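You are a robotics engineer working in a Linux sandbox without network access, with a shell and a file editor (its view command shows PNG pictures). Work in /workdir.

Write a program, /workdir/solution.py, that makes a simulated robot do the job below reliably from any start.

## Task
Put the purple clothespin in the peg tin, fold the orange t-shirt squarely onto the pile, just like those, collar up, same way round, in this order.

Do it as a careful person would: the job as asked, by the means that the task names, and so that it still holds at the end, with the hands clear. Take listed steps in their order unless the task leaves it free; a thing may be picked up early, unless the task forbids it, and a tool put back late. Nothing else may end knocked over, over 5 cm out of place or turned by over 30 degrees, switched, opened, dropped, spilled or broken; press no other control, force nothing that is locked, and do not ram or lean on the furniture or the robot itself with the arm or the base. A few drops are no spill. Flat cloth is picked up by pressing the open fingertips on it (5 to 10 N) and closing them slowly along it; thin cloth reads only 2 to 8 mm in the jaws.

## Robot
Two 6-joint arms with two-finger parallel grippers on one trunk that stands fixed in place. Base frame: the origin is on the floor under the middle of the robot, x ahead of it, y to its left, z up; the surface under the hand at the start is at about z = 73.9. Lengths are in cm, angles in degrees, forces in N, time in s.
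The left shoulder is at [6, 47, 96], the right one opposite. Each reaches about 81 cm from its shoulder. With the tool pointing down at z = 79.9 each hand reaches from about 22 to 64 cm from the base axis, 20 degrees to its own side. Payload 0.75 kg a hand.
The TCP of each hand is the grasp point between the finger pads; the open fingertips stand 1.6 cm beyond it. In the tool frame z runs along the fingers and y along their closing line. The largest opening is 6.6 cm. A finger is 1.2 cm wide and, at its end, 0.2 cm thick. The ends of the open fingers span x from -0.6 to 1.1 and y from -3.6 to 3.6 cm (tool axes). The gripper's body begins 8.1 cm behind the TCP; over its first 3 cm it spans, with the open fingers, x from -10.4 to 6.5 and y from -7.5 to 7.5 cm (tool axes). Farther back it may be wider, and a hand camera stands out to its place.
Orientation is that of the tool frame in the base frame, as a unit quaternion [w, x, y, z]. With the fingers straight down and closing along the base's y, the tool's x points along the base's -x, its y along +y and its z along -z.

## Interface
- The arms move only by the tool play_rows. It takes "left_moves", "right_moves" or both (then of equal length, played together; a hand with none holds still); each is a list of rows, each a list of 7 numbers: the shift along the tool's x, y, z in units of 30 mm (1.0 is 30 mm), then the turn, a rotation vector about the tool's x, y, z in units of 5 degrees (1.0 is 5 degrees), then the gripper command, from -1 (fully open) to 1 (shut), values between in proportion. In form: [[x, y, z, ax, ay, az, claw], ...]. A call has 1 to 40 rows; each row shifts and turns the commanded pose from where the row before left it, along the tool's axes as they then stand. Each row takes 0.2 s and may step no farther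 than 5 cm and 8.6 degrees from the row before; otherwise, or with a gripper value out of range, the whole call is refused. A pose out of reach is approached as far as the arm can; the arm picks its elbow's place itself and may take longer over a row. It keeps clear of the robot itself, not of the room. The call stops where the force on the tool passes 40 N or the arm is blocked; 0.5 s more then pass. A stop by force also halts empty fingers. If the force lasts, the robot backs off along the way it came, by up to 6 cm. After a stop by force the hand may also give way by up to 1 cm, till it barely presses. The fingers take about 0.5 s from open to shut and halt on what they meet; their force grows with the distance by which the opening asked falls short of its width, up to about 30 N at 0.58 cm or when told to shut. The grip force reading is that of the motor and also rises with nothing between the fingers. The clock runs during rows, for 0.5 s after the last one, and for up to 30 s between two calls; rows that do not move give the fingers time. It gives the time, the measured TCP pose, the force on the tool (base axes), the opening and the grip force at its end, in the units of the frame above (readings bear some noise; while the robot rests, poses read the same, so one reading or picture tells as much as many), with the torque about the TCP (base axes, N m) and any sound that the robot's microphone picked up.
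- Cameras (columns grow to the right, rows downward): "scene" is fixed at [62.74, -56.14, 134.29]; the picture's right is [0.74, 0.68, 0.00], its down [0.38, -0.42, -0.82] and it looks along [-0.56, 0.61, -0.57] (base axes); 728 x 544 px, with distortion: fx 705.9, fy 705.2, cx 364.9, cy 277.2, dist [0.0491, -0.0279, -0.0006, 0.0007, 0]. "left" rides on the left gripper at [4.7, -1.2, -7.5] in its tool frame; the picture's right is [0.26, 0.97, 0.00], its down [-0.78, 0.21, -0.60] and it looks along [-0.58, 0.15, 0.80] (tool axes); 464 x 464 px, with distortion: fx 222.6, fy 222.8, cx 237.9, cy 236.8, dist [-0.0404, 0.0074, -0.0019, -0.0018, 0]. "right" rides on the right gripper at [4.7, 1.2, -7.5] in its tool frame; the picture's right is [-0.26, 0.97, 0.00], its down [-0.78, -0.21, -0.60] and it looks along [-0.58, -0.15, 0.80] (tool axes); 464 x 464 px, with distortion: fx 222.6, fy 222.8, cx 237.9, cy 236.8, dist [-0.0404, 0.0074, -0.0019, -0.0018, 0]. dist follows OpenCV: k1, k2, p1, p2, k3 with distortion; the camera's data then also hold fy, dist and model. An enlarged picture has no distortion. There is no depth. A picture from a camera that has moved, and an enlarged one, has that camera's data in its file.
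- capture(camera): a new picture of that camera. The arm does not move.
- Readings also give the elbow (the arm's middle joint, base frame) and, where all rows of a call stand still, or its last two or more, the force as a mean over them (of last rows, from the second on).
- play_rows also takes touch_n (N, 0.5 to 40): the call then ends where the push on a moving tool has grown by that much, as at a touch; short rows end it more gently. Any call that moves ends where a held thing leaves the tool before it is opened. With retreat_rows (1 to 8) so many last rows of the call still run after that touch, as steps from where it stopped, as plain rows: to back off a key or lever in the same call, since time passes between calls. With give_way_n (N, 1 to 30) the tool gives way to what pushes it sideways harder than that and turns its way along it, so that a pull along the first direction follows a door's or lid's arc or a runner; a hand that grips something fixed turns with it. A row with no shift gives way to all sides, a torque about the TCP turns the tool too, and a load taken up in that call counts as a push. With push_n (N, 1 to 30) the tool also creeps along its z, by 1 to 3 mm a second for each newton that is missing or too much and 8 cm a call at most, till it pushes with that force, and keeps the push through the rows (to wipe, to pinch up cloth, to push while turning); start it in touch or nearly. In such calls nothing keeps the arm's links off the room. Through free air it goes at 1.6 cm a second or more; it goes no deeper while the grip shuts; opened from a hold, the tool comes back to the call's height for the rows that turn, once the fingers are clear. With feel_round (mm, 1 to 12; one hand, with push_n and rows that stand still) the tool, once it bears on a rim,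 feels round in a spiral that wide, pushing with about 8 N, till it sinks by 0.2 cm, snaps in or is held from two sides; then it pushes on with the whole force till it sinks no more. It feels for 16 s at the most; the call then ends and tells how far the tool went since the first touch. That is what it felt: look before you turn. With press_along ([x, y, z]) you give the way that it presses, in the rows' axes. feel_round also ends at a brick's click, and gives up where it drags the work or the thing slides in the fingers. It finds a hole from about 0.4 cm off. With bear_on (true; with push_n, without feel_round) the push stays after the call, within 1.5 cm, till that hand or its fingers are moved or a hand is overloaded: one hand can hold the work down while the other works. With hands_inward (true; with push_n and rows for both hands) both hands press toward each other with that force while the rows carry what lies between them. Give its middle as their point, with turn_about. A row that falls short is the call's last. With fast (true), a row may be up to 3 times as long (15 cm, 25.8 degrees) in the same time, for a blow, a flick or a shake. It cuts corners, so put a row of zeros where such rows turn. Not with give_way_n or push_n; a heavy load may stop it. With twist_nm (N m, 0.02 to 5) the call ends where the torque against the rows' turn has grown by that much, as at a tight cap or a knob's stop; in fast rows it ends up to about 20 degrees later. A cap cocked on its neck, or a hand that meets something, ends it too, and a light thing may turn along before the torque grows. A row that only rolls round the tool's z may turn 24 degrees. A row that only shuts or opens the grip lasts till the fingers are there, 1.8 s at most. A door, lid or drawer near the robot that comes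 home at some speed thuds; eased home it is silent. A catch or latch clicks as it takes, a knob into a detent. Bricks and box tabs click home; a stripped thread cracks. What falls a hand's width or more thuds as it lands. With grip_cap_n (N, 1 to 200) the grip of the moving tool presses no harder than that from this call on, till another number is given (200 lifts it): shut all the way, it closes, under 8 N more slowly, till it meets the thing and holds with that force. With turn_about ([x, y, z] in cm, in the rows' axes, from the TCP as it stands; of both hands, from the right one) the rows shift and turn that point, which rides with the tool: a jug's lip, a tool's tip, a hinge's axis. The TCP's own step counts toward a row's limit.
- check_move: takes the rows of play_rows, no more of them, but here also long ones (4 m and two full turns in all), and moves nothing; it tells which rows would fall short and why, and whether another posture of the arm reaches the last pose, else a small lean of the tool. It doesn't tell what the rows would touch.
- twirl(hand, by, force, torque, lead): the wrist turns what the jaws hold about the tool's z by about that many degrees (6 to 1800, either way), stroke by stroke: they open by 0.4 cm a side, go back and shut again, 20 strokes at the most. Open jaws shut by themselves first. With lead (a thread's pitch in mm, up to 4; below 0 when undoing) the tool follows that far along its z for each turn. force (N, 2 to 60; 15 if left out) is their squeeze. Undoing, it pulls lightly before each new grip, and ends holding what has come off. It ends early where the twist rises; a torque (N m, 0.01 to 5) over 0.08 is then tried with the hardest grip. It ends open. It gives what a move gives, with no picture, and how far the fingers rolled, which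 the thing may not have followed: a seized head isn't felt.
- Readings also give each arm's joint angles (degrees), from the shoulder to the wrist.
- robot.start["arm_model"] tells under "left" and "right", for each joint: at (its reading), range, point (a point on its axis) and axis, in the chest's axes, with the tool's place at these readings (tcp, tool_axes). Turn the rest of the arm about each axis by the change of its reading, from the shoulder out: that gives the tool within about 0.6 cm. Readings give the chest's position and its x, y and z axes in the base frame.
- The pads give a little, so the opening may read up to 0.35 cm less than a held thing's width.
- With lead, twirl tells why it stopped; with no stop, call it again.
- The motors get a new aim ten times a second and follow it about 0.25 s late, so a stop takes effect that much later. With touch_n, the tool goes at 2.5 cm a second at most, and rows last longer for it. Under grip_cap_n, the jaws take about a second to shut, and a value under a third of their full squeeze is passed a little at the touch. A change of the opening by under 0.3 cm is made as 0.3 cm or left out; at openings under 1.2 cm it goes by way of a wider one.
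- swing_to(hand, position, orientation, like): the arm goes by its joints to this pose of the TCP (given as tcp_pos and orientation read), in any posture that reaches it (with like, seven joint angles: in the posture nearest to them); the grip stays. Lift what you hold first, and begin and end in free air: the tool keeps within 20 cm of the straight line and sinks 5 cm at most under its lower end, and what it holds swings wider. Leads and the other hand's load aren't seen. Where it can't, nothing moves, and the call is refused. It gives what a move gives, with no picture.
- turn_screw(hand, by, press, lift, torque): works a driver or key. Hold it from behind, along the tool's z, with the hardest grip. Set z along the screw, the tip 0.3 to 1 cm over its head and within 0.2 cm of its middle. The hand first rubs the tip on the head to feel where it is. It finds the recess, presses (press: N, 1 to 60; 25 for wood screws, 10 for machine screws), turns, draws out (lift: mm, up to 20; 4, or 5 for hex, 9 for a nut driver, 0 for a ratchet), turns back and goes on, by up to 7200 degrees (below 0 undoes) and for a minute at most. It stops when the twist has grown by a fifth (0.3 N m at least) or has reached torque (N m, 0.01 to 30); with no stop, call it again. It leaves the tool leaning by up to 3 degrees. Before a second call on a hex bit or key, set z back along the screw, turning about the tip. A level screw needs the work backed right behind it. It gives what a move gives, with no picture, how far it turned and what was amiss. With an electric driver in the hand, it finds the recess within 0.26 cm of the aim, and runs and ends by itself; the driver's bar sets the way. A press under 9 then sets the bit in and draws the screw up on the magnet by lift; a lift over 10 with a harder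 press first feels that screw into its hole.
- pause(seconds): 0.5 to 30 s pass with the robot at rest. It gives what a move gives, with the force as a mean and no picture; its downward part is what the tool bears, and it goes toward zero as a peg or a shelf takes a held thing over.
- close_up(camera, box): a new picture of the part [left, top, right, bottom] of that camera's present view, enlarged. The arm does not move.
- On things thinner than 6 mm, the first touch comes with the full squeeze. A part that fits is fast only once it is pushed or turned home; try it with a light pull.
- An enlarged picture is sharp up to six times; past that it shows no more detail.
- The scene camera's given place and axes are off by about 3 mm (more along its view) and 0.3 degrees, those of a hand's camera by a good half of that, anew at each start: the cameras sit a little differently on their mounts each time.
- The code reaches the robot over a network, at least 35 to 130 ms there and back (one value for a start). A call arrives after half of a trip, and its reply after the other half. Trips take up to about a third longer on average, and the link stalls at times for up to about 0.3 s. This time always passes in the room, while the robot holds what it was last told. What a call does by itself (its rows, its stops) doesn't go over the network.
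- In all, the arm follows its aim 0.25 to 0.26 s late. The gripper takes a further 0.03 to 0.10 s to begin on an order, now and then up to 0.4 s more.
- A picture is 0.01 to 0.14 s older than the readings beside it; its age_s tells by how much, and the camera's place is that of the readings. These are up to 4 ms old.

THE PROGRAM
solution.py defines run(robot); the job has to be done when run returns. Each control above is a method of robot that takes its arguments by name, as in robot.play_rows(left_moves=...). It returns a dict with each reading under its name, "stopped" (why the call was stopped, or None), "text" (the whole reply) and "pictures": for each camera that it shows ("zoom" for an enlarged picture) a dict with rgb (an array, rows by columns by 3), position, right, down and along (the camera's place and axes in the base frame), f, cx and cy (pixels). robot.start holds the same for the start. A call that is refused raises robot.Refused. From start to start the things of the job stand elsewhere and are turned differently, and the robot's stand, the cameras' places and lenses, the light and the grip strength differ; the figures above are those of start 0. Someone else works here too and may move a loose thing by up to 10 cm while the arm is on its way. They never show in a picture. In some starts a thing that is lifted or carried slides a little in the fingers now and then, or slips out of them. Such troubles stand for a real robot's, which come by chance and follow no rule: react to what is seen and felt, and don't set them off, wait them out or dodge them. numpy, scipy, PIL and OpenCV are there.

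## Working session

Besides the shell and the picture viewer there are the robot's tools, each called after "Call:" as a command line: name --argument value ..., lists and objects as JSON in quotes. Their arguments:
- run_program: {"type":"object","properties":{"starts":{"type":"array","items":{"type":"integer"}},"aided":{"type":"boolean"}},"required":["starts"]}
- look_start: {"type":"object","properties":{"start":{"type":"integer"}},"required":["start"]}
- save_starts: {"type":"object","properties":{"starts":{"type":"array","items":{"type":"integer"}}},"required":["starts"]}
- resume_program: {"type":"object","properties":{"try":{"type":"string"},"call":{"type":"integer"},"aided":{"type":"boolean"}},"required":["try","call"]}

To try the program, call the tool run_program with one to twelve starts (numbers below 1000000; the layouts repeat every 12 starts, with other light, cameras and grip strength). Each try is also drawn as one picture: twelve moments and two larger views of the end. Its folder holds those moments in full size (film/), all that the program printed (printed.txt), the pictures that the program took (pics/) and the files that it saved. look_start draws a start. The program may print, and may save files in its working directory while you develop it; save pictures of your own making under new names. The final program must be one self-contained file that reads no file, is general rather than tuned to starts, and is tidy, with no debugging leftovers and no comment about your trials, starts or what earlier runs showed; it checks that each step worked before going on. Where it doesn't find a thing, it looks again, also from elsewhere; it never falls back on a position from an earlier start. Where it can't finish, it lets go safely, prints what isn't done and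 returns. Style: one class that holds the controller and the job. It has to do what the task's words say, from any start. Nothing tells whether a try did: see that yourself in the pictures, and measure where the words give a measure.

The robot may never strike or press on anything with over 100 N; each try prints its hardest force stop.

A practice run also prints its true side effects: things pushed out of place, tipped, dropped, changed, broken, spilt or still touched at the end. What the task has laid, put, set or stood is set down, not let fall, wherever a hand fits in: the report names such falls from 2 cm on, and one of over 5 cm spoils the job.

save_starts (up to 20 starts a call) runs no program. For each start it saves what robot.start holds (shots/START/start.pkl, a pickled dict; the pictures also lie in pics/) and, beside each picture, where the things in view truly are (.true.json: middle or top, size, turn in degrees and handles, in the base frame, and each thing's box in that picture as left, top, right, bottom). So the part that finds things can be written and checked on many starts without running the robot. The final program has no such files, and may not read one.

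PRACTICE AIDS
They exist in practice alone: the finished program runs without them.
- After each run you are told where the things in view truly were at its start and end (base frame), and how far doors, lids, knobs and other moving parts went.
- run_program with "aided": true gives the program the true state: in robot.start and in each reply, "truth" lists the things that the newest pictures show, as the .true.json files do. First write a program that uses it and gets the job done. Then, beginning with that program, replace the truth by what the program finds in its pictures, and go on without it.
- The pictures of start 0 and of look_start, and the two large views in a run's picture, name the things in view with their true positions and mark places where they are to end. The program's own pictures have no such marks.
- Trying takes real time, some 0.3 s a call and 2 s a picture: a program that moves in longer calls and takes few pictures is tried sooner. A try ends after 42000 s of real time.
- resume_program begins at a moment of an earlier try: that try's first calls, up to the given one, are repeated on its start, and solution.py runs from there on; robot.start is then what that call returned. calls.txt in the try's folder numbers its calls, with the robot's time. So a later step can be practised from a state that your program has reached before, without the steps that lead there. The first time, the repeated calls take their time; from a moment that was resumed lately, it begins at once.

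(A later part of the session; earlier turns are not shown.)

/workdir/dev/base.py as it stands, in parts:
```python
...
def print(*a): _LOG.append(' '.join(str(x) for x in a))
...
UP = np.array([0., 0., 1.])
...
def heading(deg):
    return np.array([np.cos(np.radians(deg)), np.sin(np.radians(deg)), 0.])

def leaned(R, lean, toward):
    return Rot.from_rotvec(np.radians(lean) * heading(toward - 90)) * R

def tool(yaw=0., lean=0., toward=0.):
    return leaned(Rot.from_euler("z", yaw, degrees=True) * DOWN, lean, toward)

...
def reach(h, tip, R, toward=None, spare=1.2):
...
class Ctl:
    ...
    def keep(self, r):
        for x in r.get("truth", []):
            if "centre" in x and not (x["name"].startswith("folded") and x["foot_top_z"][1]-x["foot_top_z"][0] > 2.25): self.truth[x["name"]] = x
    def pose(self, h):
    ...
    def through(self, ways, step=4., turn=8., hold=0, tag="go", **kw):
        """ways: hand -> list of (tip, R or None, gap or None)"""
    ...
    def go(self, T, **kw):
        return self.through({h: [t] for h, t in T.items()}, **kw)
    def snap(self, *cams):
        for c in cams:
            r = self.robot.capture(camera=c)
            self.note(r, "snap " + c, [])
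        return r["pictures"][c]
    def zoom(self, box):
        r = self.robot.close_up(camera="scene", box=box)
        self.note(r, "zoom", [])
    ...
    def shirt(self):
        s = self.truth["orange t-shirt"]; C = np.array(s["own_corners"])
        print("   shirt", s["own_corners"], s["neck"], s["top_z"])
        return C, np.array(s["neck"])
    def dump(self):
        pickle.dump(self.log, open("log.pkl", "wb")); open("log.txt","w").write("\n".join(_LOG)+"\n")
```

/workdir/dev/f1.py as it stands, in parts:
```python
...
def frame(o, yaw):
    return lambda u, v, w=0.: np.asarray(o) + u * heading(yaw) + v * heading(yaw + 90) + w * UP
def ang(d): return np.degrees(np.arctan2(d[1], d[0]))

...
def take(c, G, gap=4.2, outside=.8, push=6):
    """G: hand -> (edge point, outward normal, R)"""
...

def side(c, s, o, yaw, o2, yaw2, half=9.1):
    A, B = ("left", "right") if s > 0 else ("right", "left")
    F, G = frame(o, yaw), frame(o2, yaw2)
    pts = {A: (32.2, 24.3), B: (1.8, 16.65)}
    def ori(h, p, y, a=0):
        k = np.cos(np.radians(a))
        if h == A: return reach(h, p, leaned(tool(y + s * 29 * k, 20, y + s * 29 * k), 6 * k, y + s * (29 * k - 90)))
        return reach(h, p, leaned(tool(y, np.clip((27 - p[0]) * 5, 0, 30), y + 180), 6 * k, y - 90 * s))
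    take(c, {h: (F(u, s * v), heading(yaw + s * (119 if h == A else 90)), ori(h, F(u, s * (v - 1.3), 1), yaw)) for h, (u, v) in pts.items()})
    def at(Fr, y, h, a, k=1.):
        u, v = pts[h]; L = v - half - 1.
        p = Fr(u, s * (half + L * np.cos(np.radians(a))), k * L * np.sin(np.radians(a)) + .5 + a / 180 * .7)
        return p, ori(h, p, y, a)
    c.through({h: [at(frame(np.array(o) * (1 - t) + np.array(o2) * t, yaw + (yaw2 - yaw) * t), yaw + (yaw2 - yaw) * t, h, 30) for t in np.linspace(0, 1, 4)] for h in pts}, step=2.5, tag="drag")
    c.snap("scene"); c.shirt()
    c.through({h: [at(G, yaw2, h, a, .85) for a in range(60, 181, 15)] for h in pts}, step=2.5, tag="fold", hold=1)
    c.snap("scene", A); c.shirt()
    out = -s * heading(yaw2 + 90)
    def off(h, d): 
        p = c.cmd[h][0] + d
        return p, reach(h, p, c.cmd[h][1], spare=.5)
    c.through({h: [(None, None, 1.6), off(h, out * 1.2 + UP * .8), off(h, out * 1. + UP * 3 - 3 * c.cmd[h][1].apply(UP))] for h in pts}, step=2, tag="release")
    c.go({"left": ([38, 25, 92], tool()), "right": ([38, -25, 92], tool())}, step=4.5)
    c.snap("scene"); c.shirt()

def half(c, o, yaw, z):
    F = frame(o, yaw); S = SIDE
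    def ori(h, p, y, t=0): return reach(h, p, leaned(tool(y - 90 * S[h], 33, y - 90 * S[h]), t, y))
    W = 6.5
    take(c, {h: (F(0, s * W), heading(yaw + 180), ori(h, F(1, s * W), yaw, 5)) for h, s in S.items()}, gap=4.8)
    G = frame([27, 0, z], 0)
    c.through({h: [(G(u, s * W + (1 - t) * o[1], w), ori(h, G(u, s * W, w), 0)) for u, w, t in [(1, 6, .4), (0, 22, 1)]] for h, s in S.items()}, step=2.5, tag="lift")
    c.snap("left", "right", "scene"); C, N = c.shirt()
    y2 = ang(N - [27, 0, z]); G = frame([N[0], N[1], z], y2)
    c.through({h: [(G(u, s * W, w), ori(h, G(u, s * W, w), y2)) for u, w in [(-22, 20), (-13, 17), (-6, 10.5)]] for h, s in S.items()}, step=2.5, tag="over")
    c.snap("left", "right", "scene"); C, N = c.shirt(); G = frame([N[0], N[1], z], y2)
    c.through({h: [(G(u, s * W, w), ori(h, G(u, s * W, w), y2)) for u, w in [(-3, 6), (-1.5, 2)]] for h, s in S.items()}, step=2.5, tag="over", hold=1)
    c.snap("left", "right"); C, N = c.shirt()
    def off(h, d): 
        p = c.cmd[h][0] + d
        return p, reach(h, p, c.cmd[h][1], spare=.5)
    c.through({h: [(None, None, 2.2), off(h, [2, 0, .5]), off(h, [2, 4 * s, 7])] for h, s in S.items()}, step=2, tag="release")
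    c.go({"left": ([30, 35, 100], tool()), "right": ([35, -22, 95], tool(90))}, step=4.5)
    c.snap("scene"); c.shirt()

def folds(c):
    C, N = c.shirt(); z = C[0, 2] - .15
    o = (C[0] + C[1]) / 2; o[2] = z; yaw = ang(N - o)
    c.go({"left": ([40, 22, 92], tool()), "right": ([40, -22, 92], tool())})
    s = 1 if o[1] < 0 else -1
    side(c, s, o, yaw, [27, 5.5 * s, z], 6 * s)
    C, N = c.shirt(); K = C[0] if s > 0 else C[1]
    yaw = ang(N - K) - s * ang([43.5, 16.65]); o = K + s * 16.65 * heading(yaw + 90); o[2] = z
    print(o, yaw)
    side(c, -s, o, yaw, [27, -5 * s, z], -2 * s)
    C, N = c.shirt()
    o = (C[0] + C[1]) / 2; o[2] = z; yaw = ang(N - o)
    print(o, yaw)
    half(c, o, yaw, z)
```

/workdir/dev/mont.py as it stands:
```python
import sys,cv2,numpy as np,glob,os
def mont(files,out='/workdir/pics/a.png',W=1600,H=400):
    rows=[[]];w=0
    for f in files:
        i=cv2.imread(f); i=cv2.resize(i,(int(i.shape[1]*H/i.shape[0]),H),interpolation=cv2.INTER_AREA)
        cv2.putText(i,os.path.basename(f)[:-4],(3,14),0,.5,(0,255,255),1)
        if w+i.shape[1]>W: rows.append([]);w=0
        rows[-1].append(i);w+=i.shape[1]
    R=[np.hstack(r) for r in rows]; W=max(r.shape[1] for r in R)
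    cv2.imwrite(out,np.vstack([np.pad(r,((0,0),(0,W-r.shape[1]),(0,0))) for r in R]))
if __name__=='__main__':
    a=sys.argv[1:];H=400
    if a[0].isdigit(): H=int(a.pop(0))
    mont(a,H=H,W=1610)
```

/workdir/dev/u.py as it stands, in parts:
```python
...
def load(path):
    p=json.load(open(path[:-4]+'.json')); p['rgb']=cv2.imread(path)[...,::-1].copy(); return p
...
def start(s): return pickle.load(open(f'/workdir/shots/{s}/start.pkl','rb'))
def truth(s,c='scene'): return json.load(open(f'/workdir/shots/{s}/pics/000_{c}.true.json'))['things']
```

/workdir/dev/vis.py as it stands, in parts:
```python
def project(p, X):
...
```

View /workdir/pics/a.png

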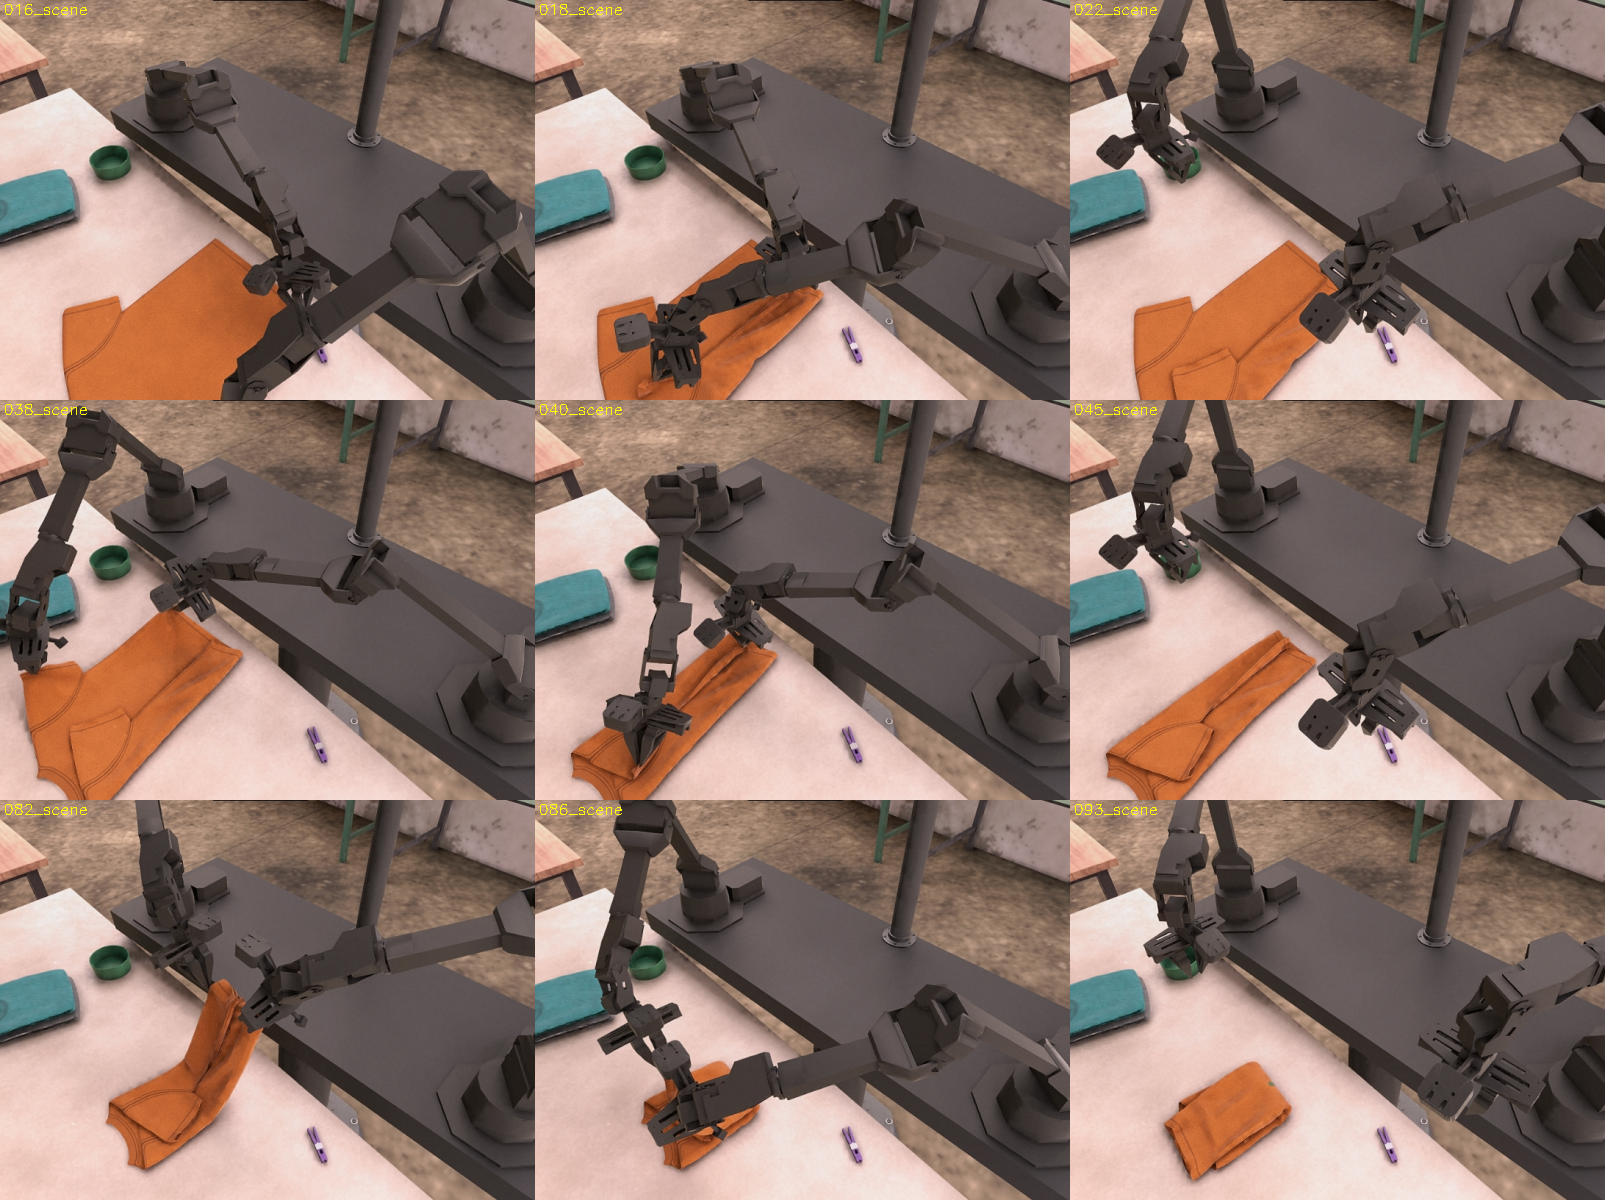

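```bash
cd /workdir && python3 -c "
import pickle
L=pickle.load(open('runs/008_start1/log.pkl','rb'))
for i,(tag,r,c) in enumerate(L):
    if tag=='snap scene':
        for t in r['truth']:
            if 'orange' in t['name']: print(i+1,{k:v for k,v in t.items() if k not in('name','box')})
print(L[-2][1]['text'])
"; cat runs/008_start1/printed.txt | head; grep -A2 -E '^[0-9]+ (close|drag|fold|lift)' runs/008_start1/log.txt | cut -c1-130 | head -40
```

```text
14 {'centre': [47.8, 6.7, 74.5], 'corners': [[24.8, -10.0, 74.0], [59.6, -18.2, 74.1], [58.6, 31.0, 79.6], [26.2, 20.2, 75.6]], 'top_z': 80.1, 'own_corners': [[24.8, -10.0, 74.0], [26.4, 19.3, 77.6], [58.6, 31.0, 79.6], [59.6, -18.2, 74.1]], 'lies_open': 1.0, 'neck': [67.8, 7.2, 74.0]}
16 {'centre': [48.2, 3.1, 74.5], 'corners': [[24.8, -9.6, 74.0], [59.7, -18.1, 74.0], [66.8, 15.7, 74.2], [25.4, 13.6, 75.3]], 'top_z': 78.7, 'own_corners': [[24.8, -9.6, 74.0], [27.0, 7.6, 75.6], [62.3, 2.9, 78.7], [59.7, -18.1, 74.0]], 'lies_open': 0.74, 'neck': [67.5, 7.5, 74.0]}
20 {'centre': [48.0, 3.2, 74.3], 'corners': [[24.6, -9.1, 74.0], [59.3, -18.0, 74.0], [66.8, 15.7, 74.2], [25.2, 13.9, 74.8]], 'top_z': 76.2, 'own_corners': [[24.6, -9.1, 74.0], [26.5, 5.8, 75.2], [61.1, -0.8, 75.1], [59.3, -18.0, 74.0]], 'lies_open': 0.73, 'neck': [67.5, 7.5, 74.0]}
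34 {'centre': [47.9, -9.8, 74.9], 'corners': [[26.5, -20.9, 79.6], [61.2, -28.3, 79.1], [66.5, 3.5, 74.2], [24.0, -1.3, 74.8]], 'top_z': 80.8, 'own_corners': [[26.5, -20.9, 79.6], [26.2, -9.1, 75.5], [60.6, -13.1, 75.1], [61.0, -28.3, 80.2]], 'lies_open': 0.71, 'neck': [67.4, -4.7, 74.0]}
36 {'centre': [48.0, -6.3, 74.6], 'corners': [[25.4, -13.7, 74.5], [67.2, -13.9, 74.7], [66.5, 3.4, 74.2], [24.3, -1.2, 74.7]], 'top_z': 77.6, 'own_corners': [[26.1, -9.3, 74.6], [26.2, -8.4, 74.2], [60.5, -13.0, 74.9], [61.4, -0.1, 77.6]], 'lies_open': 0.45, 'neck': [67.4, -4.8, 74.0]}
40 {'centre': [47.9, -5.9, 74.6], 'corners': [[24.8, -12.3, 75.3], [67.2, -13.9, 74.6], [66.5, 3.4, 74.3], [24.9, 0.6, 74.6]], 'top_z': 77.8, 'own_corners': [[25.8, -7.6, 77.5], [26.1, -6.9, 74.9], [60.5, -13.1, 74.8], [60.4, 1.6, 75.5]], 'lies_open': 0.45, 'neck': [67.4, -4.8, 74.0]}
72 {'centre': [37.9, -1.6, 80.3], 'corners': [[51.8, -13.4, 74.3], [55.4, 3.5, 74.3], [26.2, 8.2, 95.0], [24.0, -5.7, 94.8]], 'top_z': 97.6, 'own_corners': [[27.9, 1.3, 97.6], [25.6, 1.4, 96.0], [45.5, -10.9, 74.8], [49.0, 3.3, 75.5]], 'lies_open': 0.33, 'neck': [54.2, -4.6, 74.0]}
76 {'centre': [43.9, -2.7, 76.6], 'corners': [[51.7, -13.4, 74.4], [55.2, 3.6, 74.3], [36.4, 5.7, 76.2], [34.3, -9.3, 74.5]], 'top_z': 86.1, 'own_corners': [[50.7, -1.9, 85.5], [47.0, -2.0, 85.0], [45.5, -10.9, 74.8], [48.8, 3.3, 75.6]], 'lies_open': 0.23, 'neck': [54.1, -4.5, 74.0]}
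82 {'centre': [45.2, -3.0, 75.0], 'corners': [[56.5, -11.2, 75.0], [59.0, 2.5, 74.3], [37.3, 5.8, 75.8], [34.6, -9.2, 75.3]], 'top_z': 77.8, 'own_corners': [[57.0, -3.6, 74.0], [57.4, -5.2, 74.7], [45.6, -10.8, 74.6], [49.1, 3.3, 75.1]], 'lies_open': 0.25, 'neck': [54.1, -4.5, 74.0]}
time_s: 113.3
left_tcp_pos: [29.82, 35.01, 102.27]
left_orientation: [0.011, 0.003, 1.0, -0.01]
left_force: [2.3, -0.5, 0.6]
left_torque: [-0.05, 0.0, -0.04]
left_finger_gap: 2.18
left_grasp_force: 0.0
left_joint angles: [26.4, -18.0, 0.0, 115.9, 0.5, 80.5, 25.9]
left_elbow: [2.8, 48.6, 126.37]
right_tcp_pos: [35.33, -21.62, 95.9]
right_orientation: [-0.009, 0.709, -0.705, 0.005]
right_force: [2.6, 2.1, 0.6]
right_torque: [0.04, -0.01, 0.01]
right_finger_gap: 2.14
right_grasp_force: 0.0
right_joint angles: [41.2, 7.5, 0.0, 100.1, -0.6, 71.3, -49.0]
right_elbow: [13.41, -40.49, 125.0]
left joints allow a turn about the tool's z of: [200.0, -140.0]
right joints allow a turn about the tool's z of: [220.0, -120.0]
chest position: [0.01, -0.0, 95.98]
chest axes: [[1.0, 0.0, 0.0], [0.0, 1.0, 0.0], [0.0, 0.0, 1.0]]
9 close t=15.6 w=93 
    l p=[57.92 11.8  74.08] d=[ 0.1  -1.07 -0.41] dr=[-1.2 -0.2 -0.1] lean=21 F=[-4.7, 2.5, 7.9] gap=0.41 g=9.2
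    r p=[27.15  6.35 74.02] d=[ 0.86 -0.16 -0.13] dr=[-0.2 -0.9 -0.2] lean=4 F=[1.6, 3.3, 6.6] gap=0.24 g=33.4
10 lift t=16.8 w=107 
    l p=[57.95 11.77 74.92] d=[ 0.21 -0.01 -1.13] dr=[-0.7  0.6  0.9] lean=20 F=[-4.2, 3.5, 1.2] gap=0.41 g=9.4
    r p=[27.14  5.69 74.53] d=[-0.03 -0.7  -1.49] dr=[-1.8 -0.1 -0.2] lean=6 F=[-0.7, -1.6, -1.6] gap=0.24 g=32.8
--
13 drag t=20.2 w=137 
    l p=[56.43 29.54 78.97] d=[-0.35 -0.61 -2.6 ] dr=[-0.5  1.3  0.1] lean=19 F=[2.1, -2.5, -0.9] gap=0.41 g=9.2
    r p=[28.31 20.01 77.07] d=[ 1.07 -0.37 -0.68] dr=[-1.4 -0.5 -0.6] lean=34 F=[-0.6, -3.7, 0.2] gap=0.2 g=32.7
--
15 fold t=25.3 w=185 
    l p=[60.25  4.14 76.89] d=[0.7  0.34 1.84] dr=[-0.2 -1.1  0.3] lean=35 F=[0.9, -1.0, 0.6] gap=0.37 g=8.8
    r p=[28.43  7.97 74.36] d=[-0.1  -0.26 -0.69] dr=[-1.4 -0.5  0.1] lean=5 F=[0.6, 3.3, 3.3] gap=0.2 g=32.9
--
29 close t=49.6 w=393 
    r p=[ 58.01 -15.93  74.25] d=[1.12 0.87 0.01] dr=[ 2.8 -0.9 -0.1] lean=21 F=[-3.5, -2.5, 6.6] gap=0.41 g=10.1
    l p=[26.89 -7.38 74.23] d=[ 0.73  0.08 -0.04] dr=[-0.8 -1.9  0. ] lean=2 F=[1.3, -3.8, 8.0] gap=0.54 g=7.4
30 lift t=50.8 w=408 
    r p=[ 58.67 -15.63  75.49] d=[ 0.84  0.26 -0.73] dr=[ 2.2  0.  -0.5] lean=20 F=[-3.8, -2.9, 0.6] gap=0.41 g=9.8
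    l p=[26.79 -6.55 74.28] d=[-0.1   0.82 -1.95] dr=[ 1.1 -1.3 -0.2] lean=1 F=[0.1, -2.6, 0.1] gap=0.54 g=6.9
--
33 drag t=53.5 w=440 
    r p=[ 58.96 -27.43  79.49] d=[ 0.53  0.07 -2.08] dr=[ 2.   1.  -0.8] lean=19 F=[3.6, 2.3, -1.8] gap=0.41 g=9.9
    l p=[ 28.96 -19.7   79.68] d=[0.68 0.12 1.94] dr=[-0.3 -0.3  0.2] lean=35 F=[0.1, 2.4, 1.0] gap=0.51 g=5.6
--
35 fold t=58.4 w=507 
    r p=[59.99 -1.38 76.66] d=[ 0.63 -0.36  1.61] dr=[ 0.2 -1.4  0.3] lean=42 F=[0.9, 0.5, 1.3] gap=0.37 g=9.2
    l p=[28.19 -8.32 74.66] d=[-0.52 -0.7  -0.39] dr=[-0.7  0.1 -0.4] lean=7 F=[0.2, -3.5, 5.7] gap=0.51 g=6.0
--
49 close t=80.0 w=653 
    l p=[27.52 -2.51 74.82] d=[ 1.15 -1.93  0.77] dr=[-2.7 -1.3  0.4] lean=36 F=[-1.2, 3.6, 8.5] gap=0.61 g=20.1
    r p=[ 28.14 -13.59  74.36] d=[ 0.58  0.06 -0.35] dr=[ 0.2 -1.5  0.1] lean=34 F=[-4.9, -7.9, 10.4] gap=0.0 g=25.1
50 lift t=81.6 w=668 
    l p=[27.83 -2.96 75.85] d=[ 0.36 -0.72 -0.89] dr=[-0.3 -0.  -0. ] lean=34 F=[0.5, 0.0, -2.1] gap=0.58 g=21.0
    r p=[ 28.28 -13.87  75.22] d=[ 0.16 -0.01 -1.06] dr=[-0.5 -1.2  0.8] lean=33 F=[0.4, 0.6, -1.7] gap=0.0 g=24.5
--
58 close t=88.9 w=732 
    r p=[ 28.75 -13.81  74.38] d=[ 0.49  0.16 -0.24] dr=[ 0.1 -1.8  0.4] lean=34 F=[-0.2, -0.2, 1.5] gap=0.0 g=25.6
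59 lift t=90.1 w=742 
```

```bash
cd /workdir && python3 - <<'E'
s=open('dev/f1.py').read()
s=s.replace('def side(c, s, o, yaw, o2, yaw2, half=9.1):','def side(c, s, o, yaw, o2, yaw2, half=9.6):')
s=s.replace('u, v = pts[h]; L = v - half - 1.','u, v = pts[h]; L = 12.6 if h == A else 3.3')
s=s.replace('''ori(h, F(1, s * W), yaw, 5)) for h, s in S.items()}, gap=4.8)''','''ori(h, F(1, s * W), yaw, 5)) for h, s in S.items()}, gap=4.4)''')
s=s.replace('[(-3, 6), (-1.5, 2)]','[(-4.2, 6), (-3.2, 2)]').replace('(-6, 10.5)','(-7, 10.5)')
s=s.replace('''    o = (C[0] + C[1]) / 2; o[2] = z; yaw = ang(N - o)
    print(o, yaw)
    half(c, o, yaw, z)''','''    Q = np.array(c.truth["orange t-shirt"]["corners"]); Q = Q[np.argsort(Q[:, 0])]
    o = Q[:2].mean(0); o[2] = z; yaw = ang(N - o)
    print(o, yaw)
    half(c, o, yaw, z)''')
open('dev/f1.py','w').write(s)
s=open('dev/base.py').read()
s=s.replace('''print("   shirt", s["own_corners"], s["neck"], s["top_z"])''','''print("   shirt", s["own_corners"], s["neck"], s["top_z"], "Q", s["corners"])''')
open('dev/base.py','w').write(s)
E
cat > dev/t1.py <<'E'

PILES = PILE_TABLE
def zoom_on(c, P, size=34):
    p = c.robot.start["pictures"].get("scene") or c.snap("scene")
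    uv = project(p, np.array([P]))[0]; r = size / 2 * p["f"] / np.linalg.norm(np.array(P) - p["position"])
    H, W = p["rgb"].shape[:2]
    u, v = np.clip(uv[0], r, W - r), np.clip(uv[1], r, H - r)
    c.zoom([int(u - r), int(v - r), int(u + r), int(v + r)])

def transfer(c, lean=15, gap=6.0):
    h = "right"
    p = c.snap("scene"); c.robot.start["pictures"]["scene"] = p
    k = min(PILES, key=lambda k: np.linalg.norm(np.array(PILES[k]["cam"]) - p["position"]))
    pile = PILES[k]; z = pile["table"]
    C, N = c.shirt()
    Q = np.array(c.truth["orange t-shirt"]["corners"]); Q = Q[np.argsort(Q[:, 0])]
    o = Q[:2].mean(0); o[2] = z; yaw = ang(Q[2:].mean(0) - o); F = frame(o, yaw)
    zoom_on(c, F(11, 0))
    R = reach(h, F(2, 0), leaned(tool(yaw + 90), lean, yaw))
    take(c, {h: (F(0, 0), heading(yaw + 180), R)}, gap=gap, outside=1.)
    zoom_on(c, F(8, 0))
    c.through({h: [(F(u, 0, w), reach(h, F(u, 0, w), tool(yaw + 90))) for u, w in [(3, 8), (5, 16), (7, 28)]]}, step=2.5, tag="up", hold=2)
    zoom_on(c, F(7, 0, 17)); c.snap(h); c.shirt()
    th = pile["yaw"] + 90; G = frame([*pile["centre"][:2], pile["top"]], th)
    def at(u, w, l): return G(u, 0, w), reach(h, G(u, 0, w), leaned(tool(th - 90), l, th), toward=th)
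    c.through({h: [(F(7, -10, 28), tool(0)), at(2, 24, 0), at(13, 21, 20)]}, step=2.5, turn=7, tag="carry", hold=2)
    zoom_on(c, G(10, 0, 10)); c.snap(h); c.shirt()
    c.through({h: [at(12, 17, 20), at(5, 11, 30), at(-2, 6, 40), at(-8, 2, 45)]}, step=2, tag="lay", hold=1)
    zoom_on(c, G(0, 0, 0)); c.snap(h); c.shirt()
    R = c.cmd[h][1]; y = R.apply([0, 1, 0]); y *= np.sign(y[2]); p = c.cmd[h][0] + y * 1.2
    c.through({h: [(p, None, 3.5), (p - heading(th) * 5,), (p - heading(th) * 6 + UP * 8,)]}, step=1.5, tag="release")
    c.go({h: (G(-14, 0, 22), leaned(tool(th), 0, th), 6.6)})
    zoom_on(c, G(0, 0, 0)); c.snap(h); c.shirt(); print(pile)
E
python3 - <<'E'
import sys; sys.path.insert(0,'/workdir/dev')
from u import *
P={}
for s in range(12):
    T=sum([truth(s,c) for c in('scene','left','right')],[])
    f=[t for t in T if t['name'].startswith('folded')]
    top=max(f,key=lambda t:t['centre'][2]) if f else None
    sh=[t for t in T if 'orange' in t['name']][0]
    if top: P[s]=dict(cam=list(start(s)['pictures']['scene']['position']),centre=top['centre'],yaw=top['yaw'],top=top['foot_top_z'][1],table=round(sh['own_corners'][0][2]-.15,2))
    print(s,P.get(s))
open('/workdir/dev/piles.py','w').write('\nPILE_TABLE = '+repr(P).replace('np.float64','')+'\n')
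E
cat dev/base.py dev/vis.py dev/f1.py dev/piles.py dev/t1.py - > solution.py <<'E'

def run(robot):
    c = Ctl(robot)
    try:
        folds(c); transfer(c)
    finally: c.dump()
E
python3 -c "import solution"
```

```text
0 {'cam': [np.float64(62.74), np.float64(-56.14), np.float64(134.29)], 'centre': [48.1, -40.1, 77.0], 'yaw': -72.0, 'top': 78.0, 'table': 73.85}
1 {'cam': [np.float64(64.65), np.float64(43.57), np.float64(155.26)], 'centre': [50.0, -51.2, 77.0], 'yaw': -111.0, 'top': 78.0, 'table': 73.85}
2 {'cam': [np.float64(77.84), np.float64(29.43), np.float64(154.75)], 'centre': [55.9, -51.4, 78.1], 'yaw': -122.0, 'top': 79.1, 'table': 74.95}
3 None
4 None
5 {'cam': [np.float64(73.31), np.float64(-23.91), np.float64(156.87)], 'centre': [56.6, -28.0, 77.0], 'yaw': -86.0, 'top': 78.0, 'table': 73.95}
6 {'cam': [np.float64(45.41), np.float64(51.66), np.float64(163.62)], 'centre': [53.0, -40.2, 76.4], 'yaw': -66.0, 'top': 77.4, 'table': 73.35}
7 {'cam': [np.float64(-16.94), np.float64(-65.61), np.float64(190.66)], 'centre': [48.7, -42.5, 76.2], 'yaw': -93.0, 'top': 77.2, 'table': 73.05}
8 {'cam': [np.float64(55.96), np.float64(-64.22), np.float64(139.27)], 'centre': [55.1, -36.7, 76.7], 'yaw': -98.0, 'top': 77.8, 'table': 73.65}
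9 {'cam': [np.float64(70.28), np.float64(-53.81), np.float64(144.66)], 'centre': [54.0, -44.1, 77.2], 'yaw': -100.0, 'top': 78.2, 'table': 74.05}
10 {'cam': [np.float64(34.38), np.float64(59.99), np.float64(140.91)], 'centre': [57.8, -42.6, 77.0], 'yaw': -80.0, 'top': 78.0, 'table': 73.85}
11 {'cam': [np.float64(26.06), np.float64(-72.72), np.float64(154.28)], 'centre': [54.3, -55.1, 77.1], 'yaw': -87.0, 'top': 78.1, 'table': 74.05}
```

```bash
cd /workdir && python3 dev/mont.py 300 $(for s in 0 1 2 3 4 5 6 7 8 9 10 11; do echo shots/$s/pics/000_scene.png; done)
```

```text
(no output)
```

View /workdir/pics/a.png

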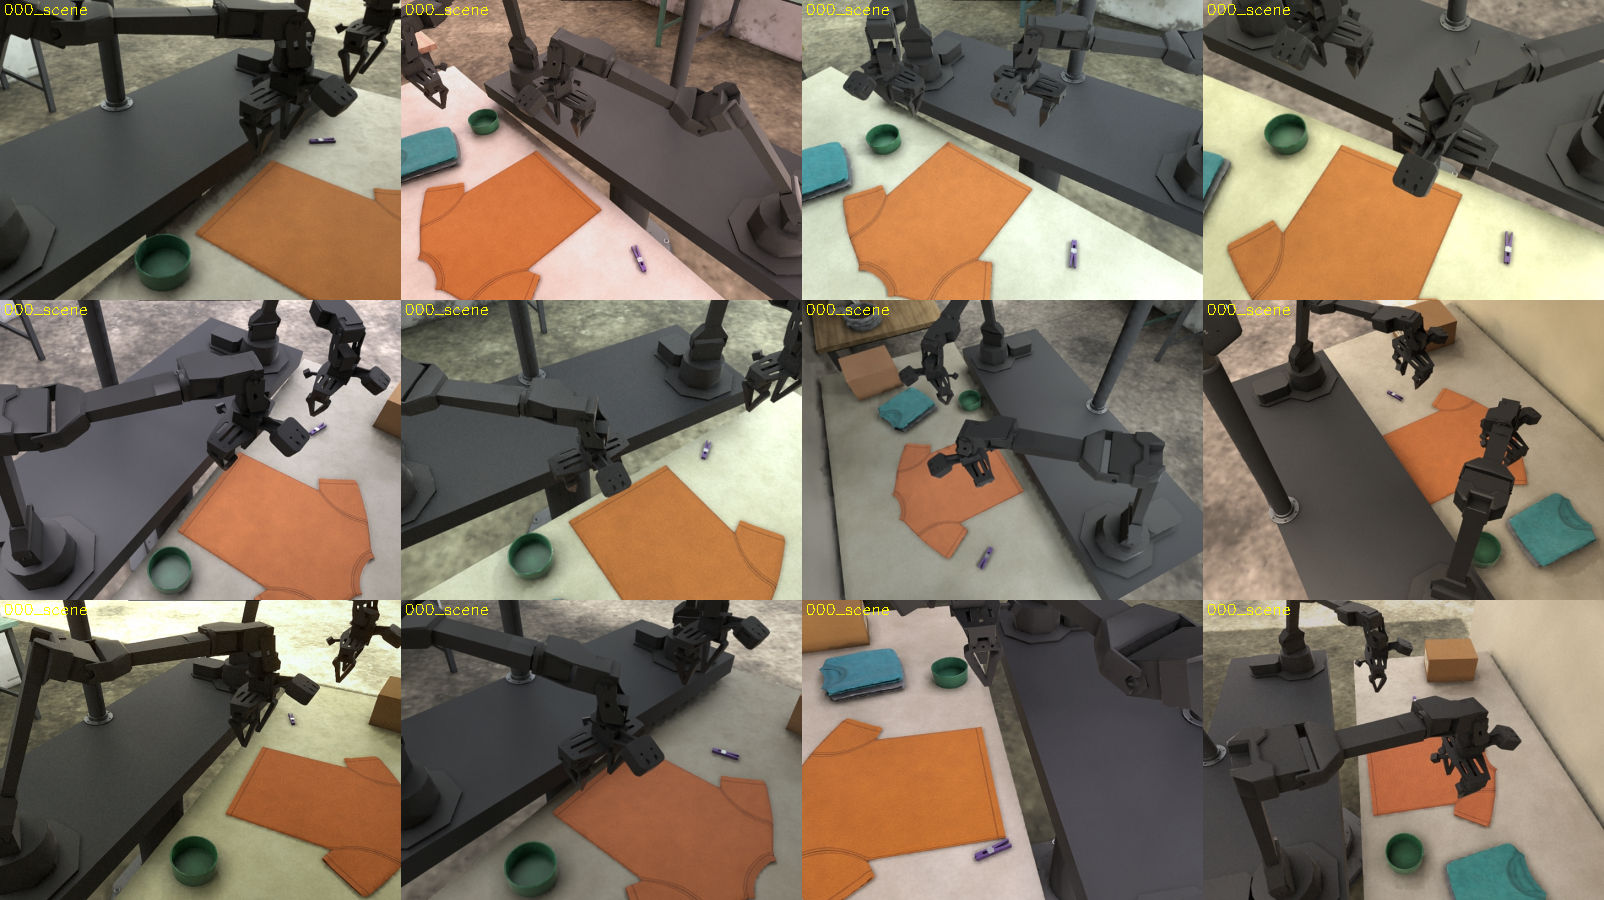

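Call:
run_program --starts '[1,6,7,10]' --aided true

```text
start 1: the program ran to its end; ended at 118 s after 90 calls; force stops 0; side effects: none; picture: runs/009_start1/film.png
truly, at the start (base frame, cm): purple clothespin middle [29.1, 24.8, 74.3], turned 60.0 degrees; peg tin top [26.7, -49.7, 74.3], turned -179.0 degrees; orange t-shirt middle [46.8, -11.0, 74.1], its own corners (two of the hem, then the upper outer ends) [[22.4, -25.9, 74.0], [24.9, 7.3, 74.1], [60.1, 13.3, 74.1], [56.4, -37.1, 74.1]], the middle of its top edge [67.0, -12.5, 74.0], 100% lying open; folded child t-shirt middle [50.0, -51.2, 77.0], turned -111.0 degrees; folded child t-shirt middle [49.9, -50.8, 74.8], turned -113.0 degrees; peg tin middle [26.7, -49.7, 75.9], turned -89.0 degrees; clothespin jaw middle [29.9, 24.5, 74.3], turned to -0.0 degrees (shut 0.0, open 14.0)
truly, at the end (base frame, cm): purple clothespin middle [29.1, 24.8, 74.3], turned 60.0 degrees; peg tin top [26.7, -49.7, 74.3], turned -179.0 degrees; orange t-shirt middle [58.1, -54.0, 81.2], its own corners (two of the hem, then the upper outer ends) [[61.3, -52.4, 78.2], [58.1, -60.5, 75.0], [63.6, -52.6, 80.2], [56.7, -57.0, 79.0]], the middle of its top edge [58.6, -54.5, 78.1], 17% lying open; peg tin middle [26.7, -49.7, 75.9], turned -89.0 degrees; clothespin jaw middle [29.9, 24.5, 74.3], turned to -0.0 degrees (shut 0.0, open 14.0); folded child t-shirt middle [50.0, -51.2, 77.0], turned -111.0 degrees; folded child t-shirt middle [49.9, -50.8, 74.8], turned -113.0 degrees
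truly, parts that move: clothespin jaw turns from 0 (shut) to 14 (open) degrees: -0 at the start, -0 to -0 on the way, -0 at the end

start 6: the program ran to its end; ended at 147 s after 107 calls; force stops 1, the hardest at 46 N; side effects: none; picture: runs/009_start6/film.png
truly, at the start (base frame, cm): purple clothespin middle [44.2, 34.0, 73.8], turned -143.0 degrees; peg tin top [24.6, -33.2, 73.7], turned 168.0 degrees; orange t-shirt middle [45.9, 3.0, 73.5], its own corners (two of the hem, then the upper outer ends) [[23.6, -14.9, 73.5], [21.8, 18.4, 73.5], [56.0, 28.8, 73.6], [58.7, -21.6, 73.6]], the middle of its top edge [66.1, 4.1, 73.4], 100% lying open; clothespin jaw middle [43.6, 34.6, 73.8], turned to -0.0 degrees (shut 0.0, open 14.0); peg tin middle [24.6, -33.2, 75.3], turned -102.0 degrees; folded child t-shirt middle [53.0, -40.2, 76.4], turned -66.0 degrees; folded child t-shirt middle [52.7, -40.0, 74.3], turned -68.0 degrees
truly, at the end (base frame, cm): purple clothespin middle [44.2, 34.0, 73.8], turned -143.0 degrees; peg tin top [24.6, -33.2, 73.7], turned 168.0 degrees; orange t-shirt middle [50.7, -37.4, 79.2], its own corners (two of the hem, then the upper outer ends) [[56.9, -27.1, 75.2], [58.0, -37.1, 77.6], [52.7, -33.3, 80.1], [57.6, -37.8, 79.1]], the middle of its top edge [59.2, -33.5, 77.6], 26% lying open; folded child t-shirt middle [53.0, -40.2, 76.4], turned -66.0 degrees; folded child t-shirt middle [52.7, -40.0, 74.3], turned -68.0 degrees; clothespin jaw middle [43.6, 34.6, 73.8], turned to -0.0 degrees (shut 0.0, open 14.0); peg tin middle [24.6, -33.2, 75.3], turned -102.0 degrees; rag carton middle [62.4, -66.3, 79.3], turned -84.0 degrees
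truly, parts that move: clothespin jaw turns from 0 (shut) to 14 (open) degrees: -0 at the start, -0 to -0 on the way, -0 at the end

start 7: the program ran to its end; ended at 132 s after 106 calls; force stops 0; side effects: none; picture: runs/009_start7/film.png
truly, at the start (base frame, cm): purple clothespin middle [34.4, 32.3, 73.5], turned 114.0 degrees; peg tin top [26.0, -37.4, 73.5], turned 167.0 degrees; orange t-shirt middle [43.0, 0.4, 73.3], its own corners (two of the hem, then the upper outer ends) [[19.7, -16.0, 73.2], [20.1, 17.3, 73.3], [54.8, 25.5, 73.3], [54.2, -25.0, 73.3]], the middle of its top edge [63.3, 0.2, 73.2], 100% lying open; peg tin middle [26.0, -37.4, 75.1], turned -103.0 degrees; folded child t-shirt middle [48.7, -42.5, 76.2], turned -93.0 degrees; folded child t-shirt middle [48.5, -42.4, 74.0], turned -95.0 degrees; clothespin jaw middle [35.1, 32.8, 73.5], turned to -0.0 degrees (shut 0.0, open 14.0)
truly, at the end (base frame, cm): purple clothespin middle [34.4, 32.3, 73.5], turned 114.0 degrees; peg tin top [26.0, -37.4, 73.5], turned 167.0 degrees; orange t-shirt middle [56.3, -40.8, 79.0], its own corners (two of the hem, then the upper outer ends) [[56.4, -37.4, 77.3], [57.7, -47.5, 77.3], [61.7, -39.8, 80.6], [56.2, -35.2, 77.3]], the middle of its top edge [59.8, -39.4, 77.4], 21% lying open; clothespin jaw middle [35.1, 32.8, 73.5], turned to -0.0 degrees (shut 0.0, open 14.0); peg tin middle [26.0, -37.4, 75.1], turned -103.0 degrees; folded child t-shirt middle [48.7, -42.5, 76.2], turned -93.0 degrees; folded child t-shirt middle [48.5, -42.4, 74.0], turned -95.0 degrees
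truly, parts that move: clothespin jaw turns from 0 (shut) to 14 (open) degrees: -0 at the start, -0 to -0 on the way, -0 at the end

start 10: the program ran to its end; ended at 139 s after 107 calls; force stops 0; side effects: none; picture: runs/009_start10/film.png
truly, at the start (base frame, cm): purple clothespin middle [29.5, 20.2, 74.3], turned 17.0 degrees; peg tin top [32.9, -38.8, 74.3], turned -163.0 degrees; orange t-shirt middle [49.9, 0.9, 74.1], its own corners (two of the hem, then the upper outer ends) [[26.9, -15.9, 74.0], [26.6, 17.4, 74.1], [61.2, 26.2, 74.1], [61.6, -24.3, 74.1]], the middle of its top edge [70.2, 1.0, 74.0], 100% lying open; clothespin jaw middle [29.8, 19.5, 74.3], turned to -0.0 degrees (shut 0.0, open 14.0); peg tin middle [32.9, -38.8, 75.8], turned -73.0 degrees; folded child t-shirt middle [57.8, -42.6, 77.0], turned -80.0 degrees; folded child t-shirt middle [57.8, -41.7, 74.8], turned -83.0 degrees
truly, at the end (base frame, cm): purple clothespin middle [29.5, 20.2, 74.3], turned 17.0 degrees; peg tin top [32.9, -38.8, 74.3], turned -163.0 degrees; orange t-shirt middle [56.8, -37.6, 80.1], its own corners (two of the hem, then the upper outer ends) [[62.8, -30.6, 74.0], [65.5, -33.6, 78.2], [59.3, -39.5, 78.9], [59.8, -37.6, 83.9]], the middle of its top edge [64.3, -32.8, 78.5], 21% lying open; folded child t-shirt middle [57.8, -42.6, 77.0], turned -80.0 degrees; peg tin middle [32.9, -38.8, 75.8], turned -73.0 degrees; folded child t-shirt middle [57.8, -41.7, 74.8], turned -83.0 degrees; clothespin jaw middle [29.8, 19.5, 74.3], turned to -0.0 degrees (shut 0.0, open 14.0); rag carton middle [68.8, -70.0, 79.8], turned -84.0 degrees
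truly, parts that move: clothespin jaw turns from 0 (shut) to 14 (open) degrees: -0 at the start, -0 to -0 on the way, -0 at the end
```

```bash
cd /workdir; ls runs/009_start1/pics | grep -v json | tail -14 | tr '\n' ' '; python3 dev/mont.py 266 runs/009_start{1,6,7,10}/pics/*zoom*.png; for s in 1 6 7 10; do echo; grep -E "RES|!!|stop" runs/009_start$s/log.txt; done
```

```text
074_scene.png 075_zoom.png 077_right.png 081_right.png 085_right.png 086_zoom.png 088_zoom.png 089_right.png 092_zoom.png 093_right.png 095_zoom.png 096_right.png 100_zoom.png 101_right.png 
RES [('left', 0.31, 33.3), ('right', 0.2, 32.8)]
RES [('right', 0.31, 33.3), ('left', 0.17, 0.0)]
RES [('left', 0.24, 29.5), ('right', 0.31, 32.6)]
RES [('right', 0.34, 33.3)]

RES [('right', 0.4, 5.8), ('left', 0.0, 26.2)]
RES [('left', 0.0, 24.3)]
RES [('left', 0.24, 33.2)]
RES [('left', 0.18, 32.9), ('right', 0.28, 32.9)]
60 go t=81.2 w=588 stopped in row 1 (right hand): the force on the tool passed its limit at 46 N (the readings are from after the stop); the commanded pose is now the measured one
RES [('left', 0.44, 32.9), ('right', 0.22, 33.1)]
RES [('right', 0.56, 21.5)]

9 close t=9.1 w=36 stopped in row 2 (right hand): the held thing left the tool; the commanded pose is now the measured one
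RES [('right', 0.36, 31.6), ('left', 0.0, 22.4)]
RES [('left', 0.0, 23.4)]
RES [('left', 0.0, 24.0)]
RES [('left', 0.33, 31.0), ('right', 0.12, 31.2)]
RES [('left', 0.3, 31.0), ('right', 0.32, 31.4)]
RES [('right', 0.34, 31.2)]

RES [('right', 0.4, 4.0), ('left', 0.0, 26.1)]
RES [('left', 0.0, 25.8)]
RES [('left', 0.0, 23.3)]
RES [('left', 0.34, 7.1), ('right', 0.34, 7.3)]
RES [('left', 0.49, 5.3), ('right', 0.49, 4.0)]
RES [('right', 0.72, 6.0)]
```

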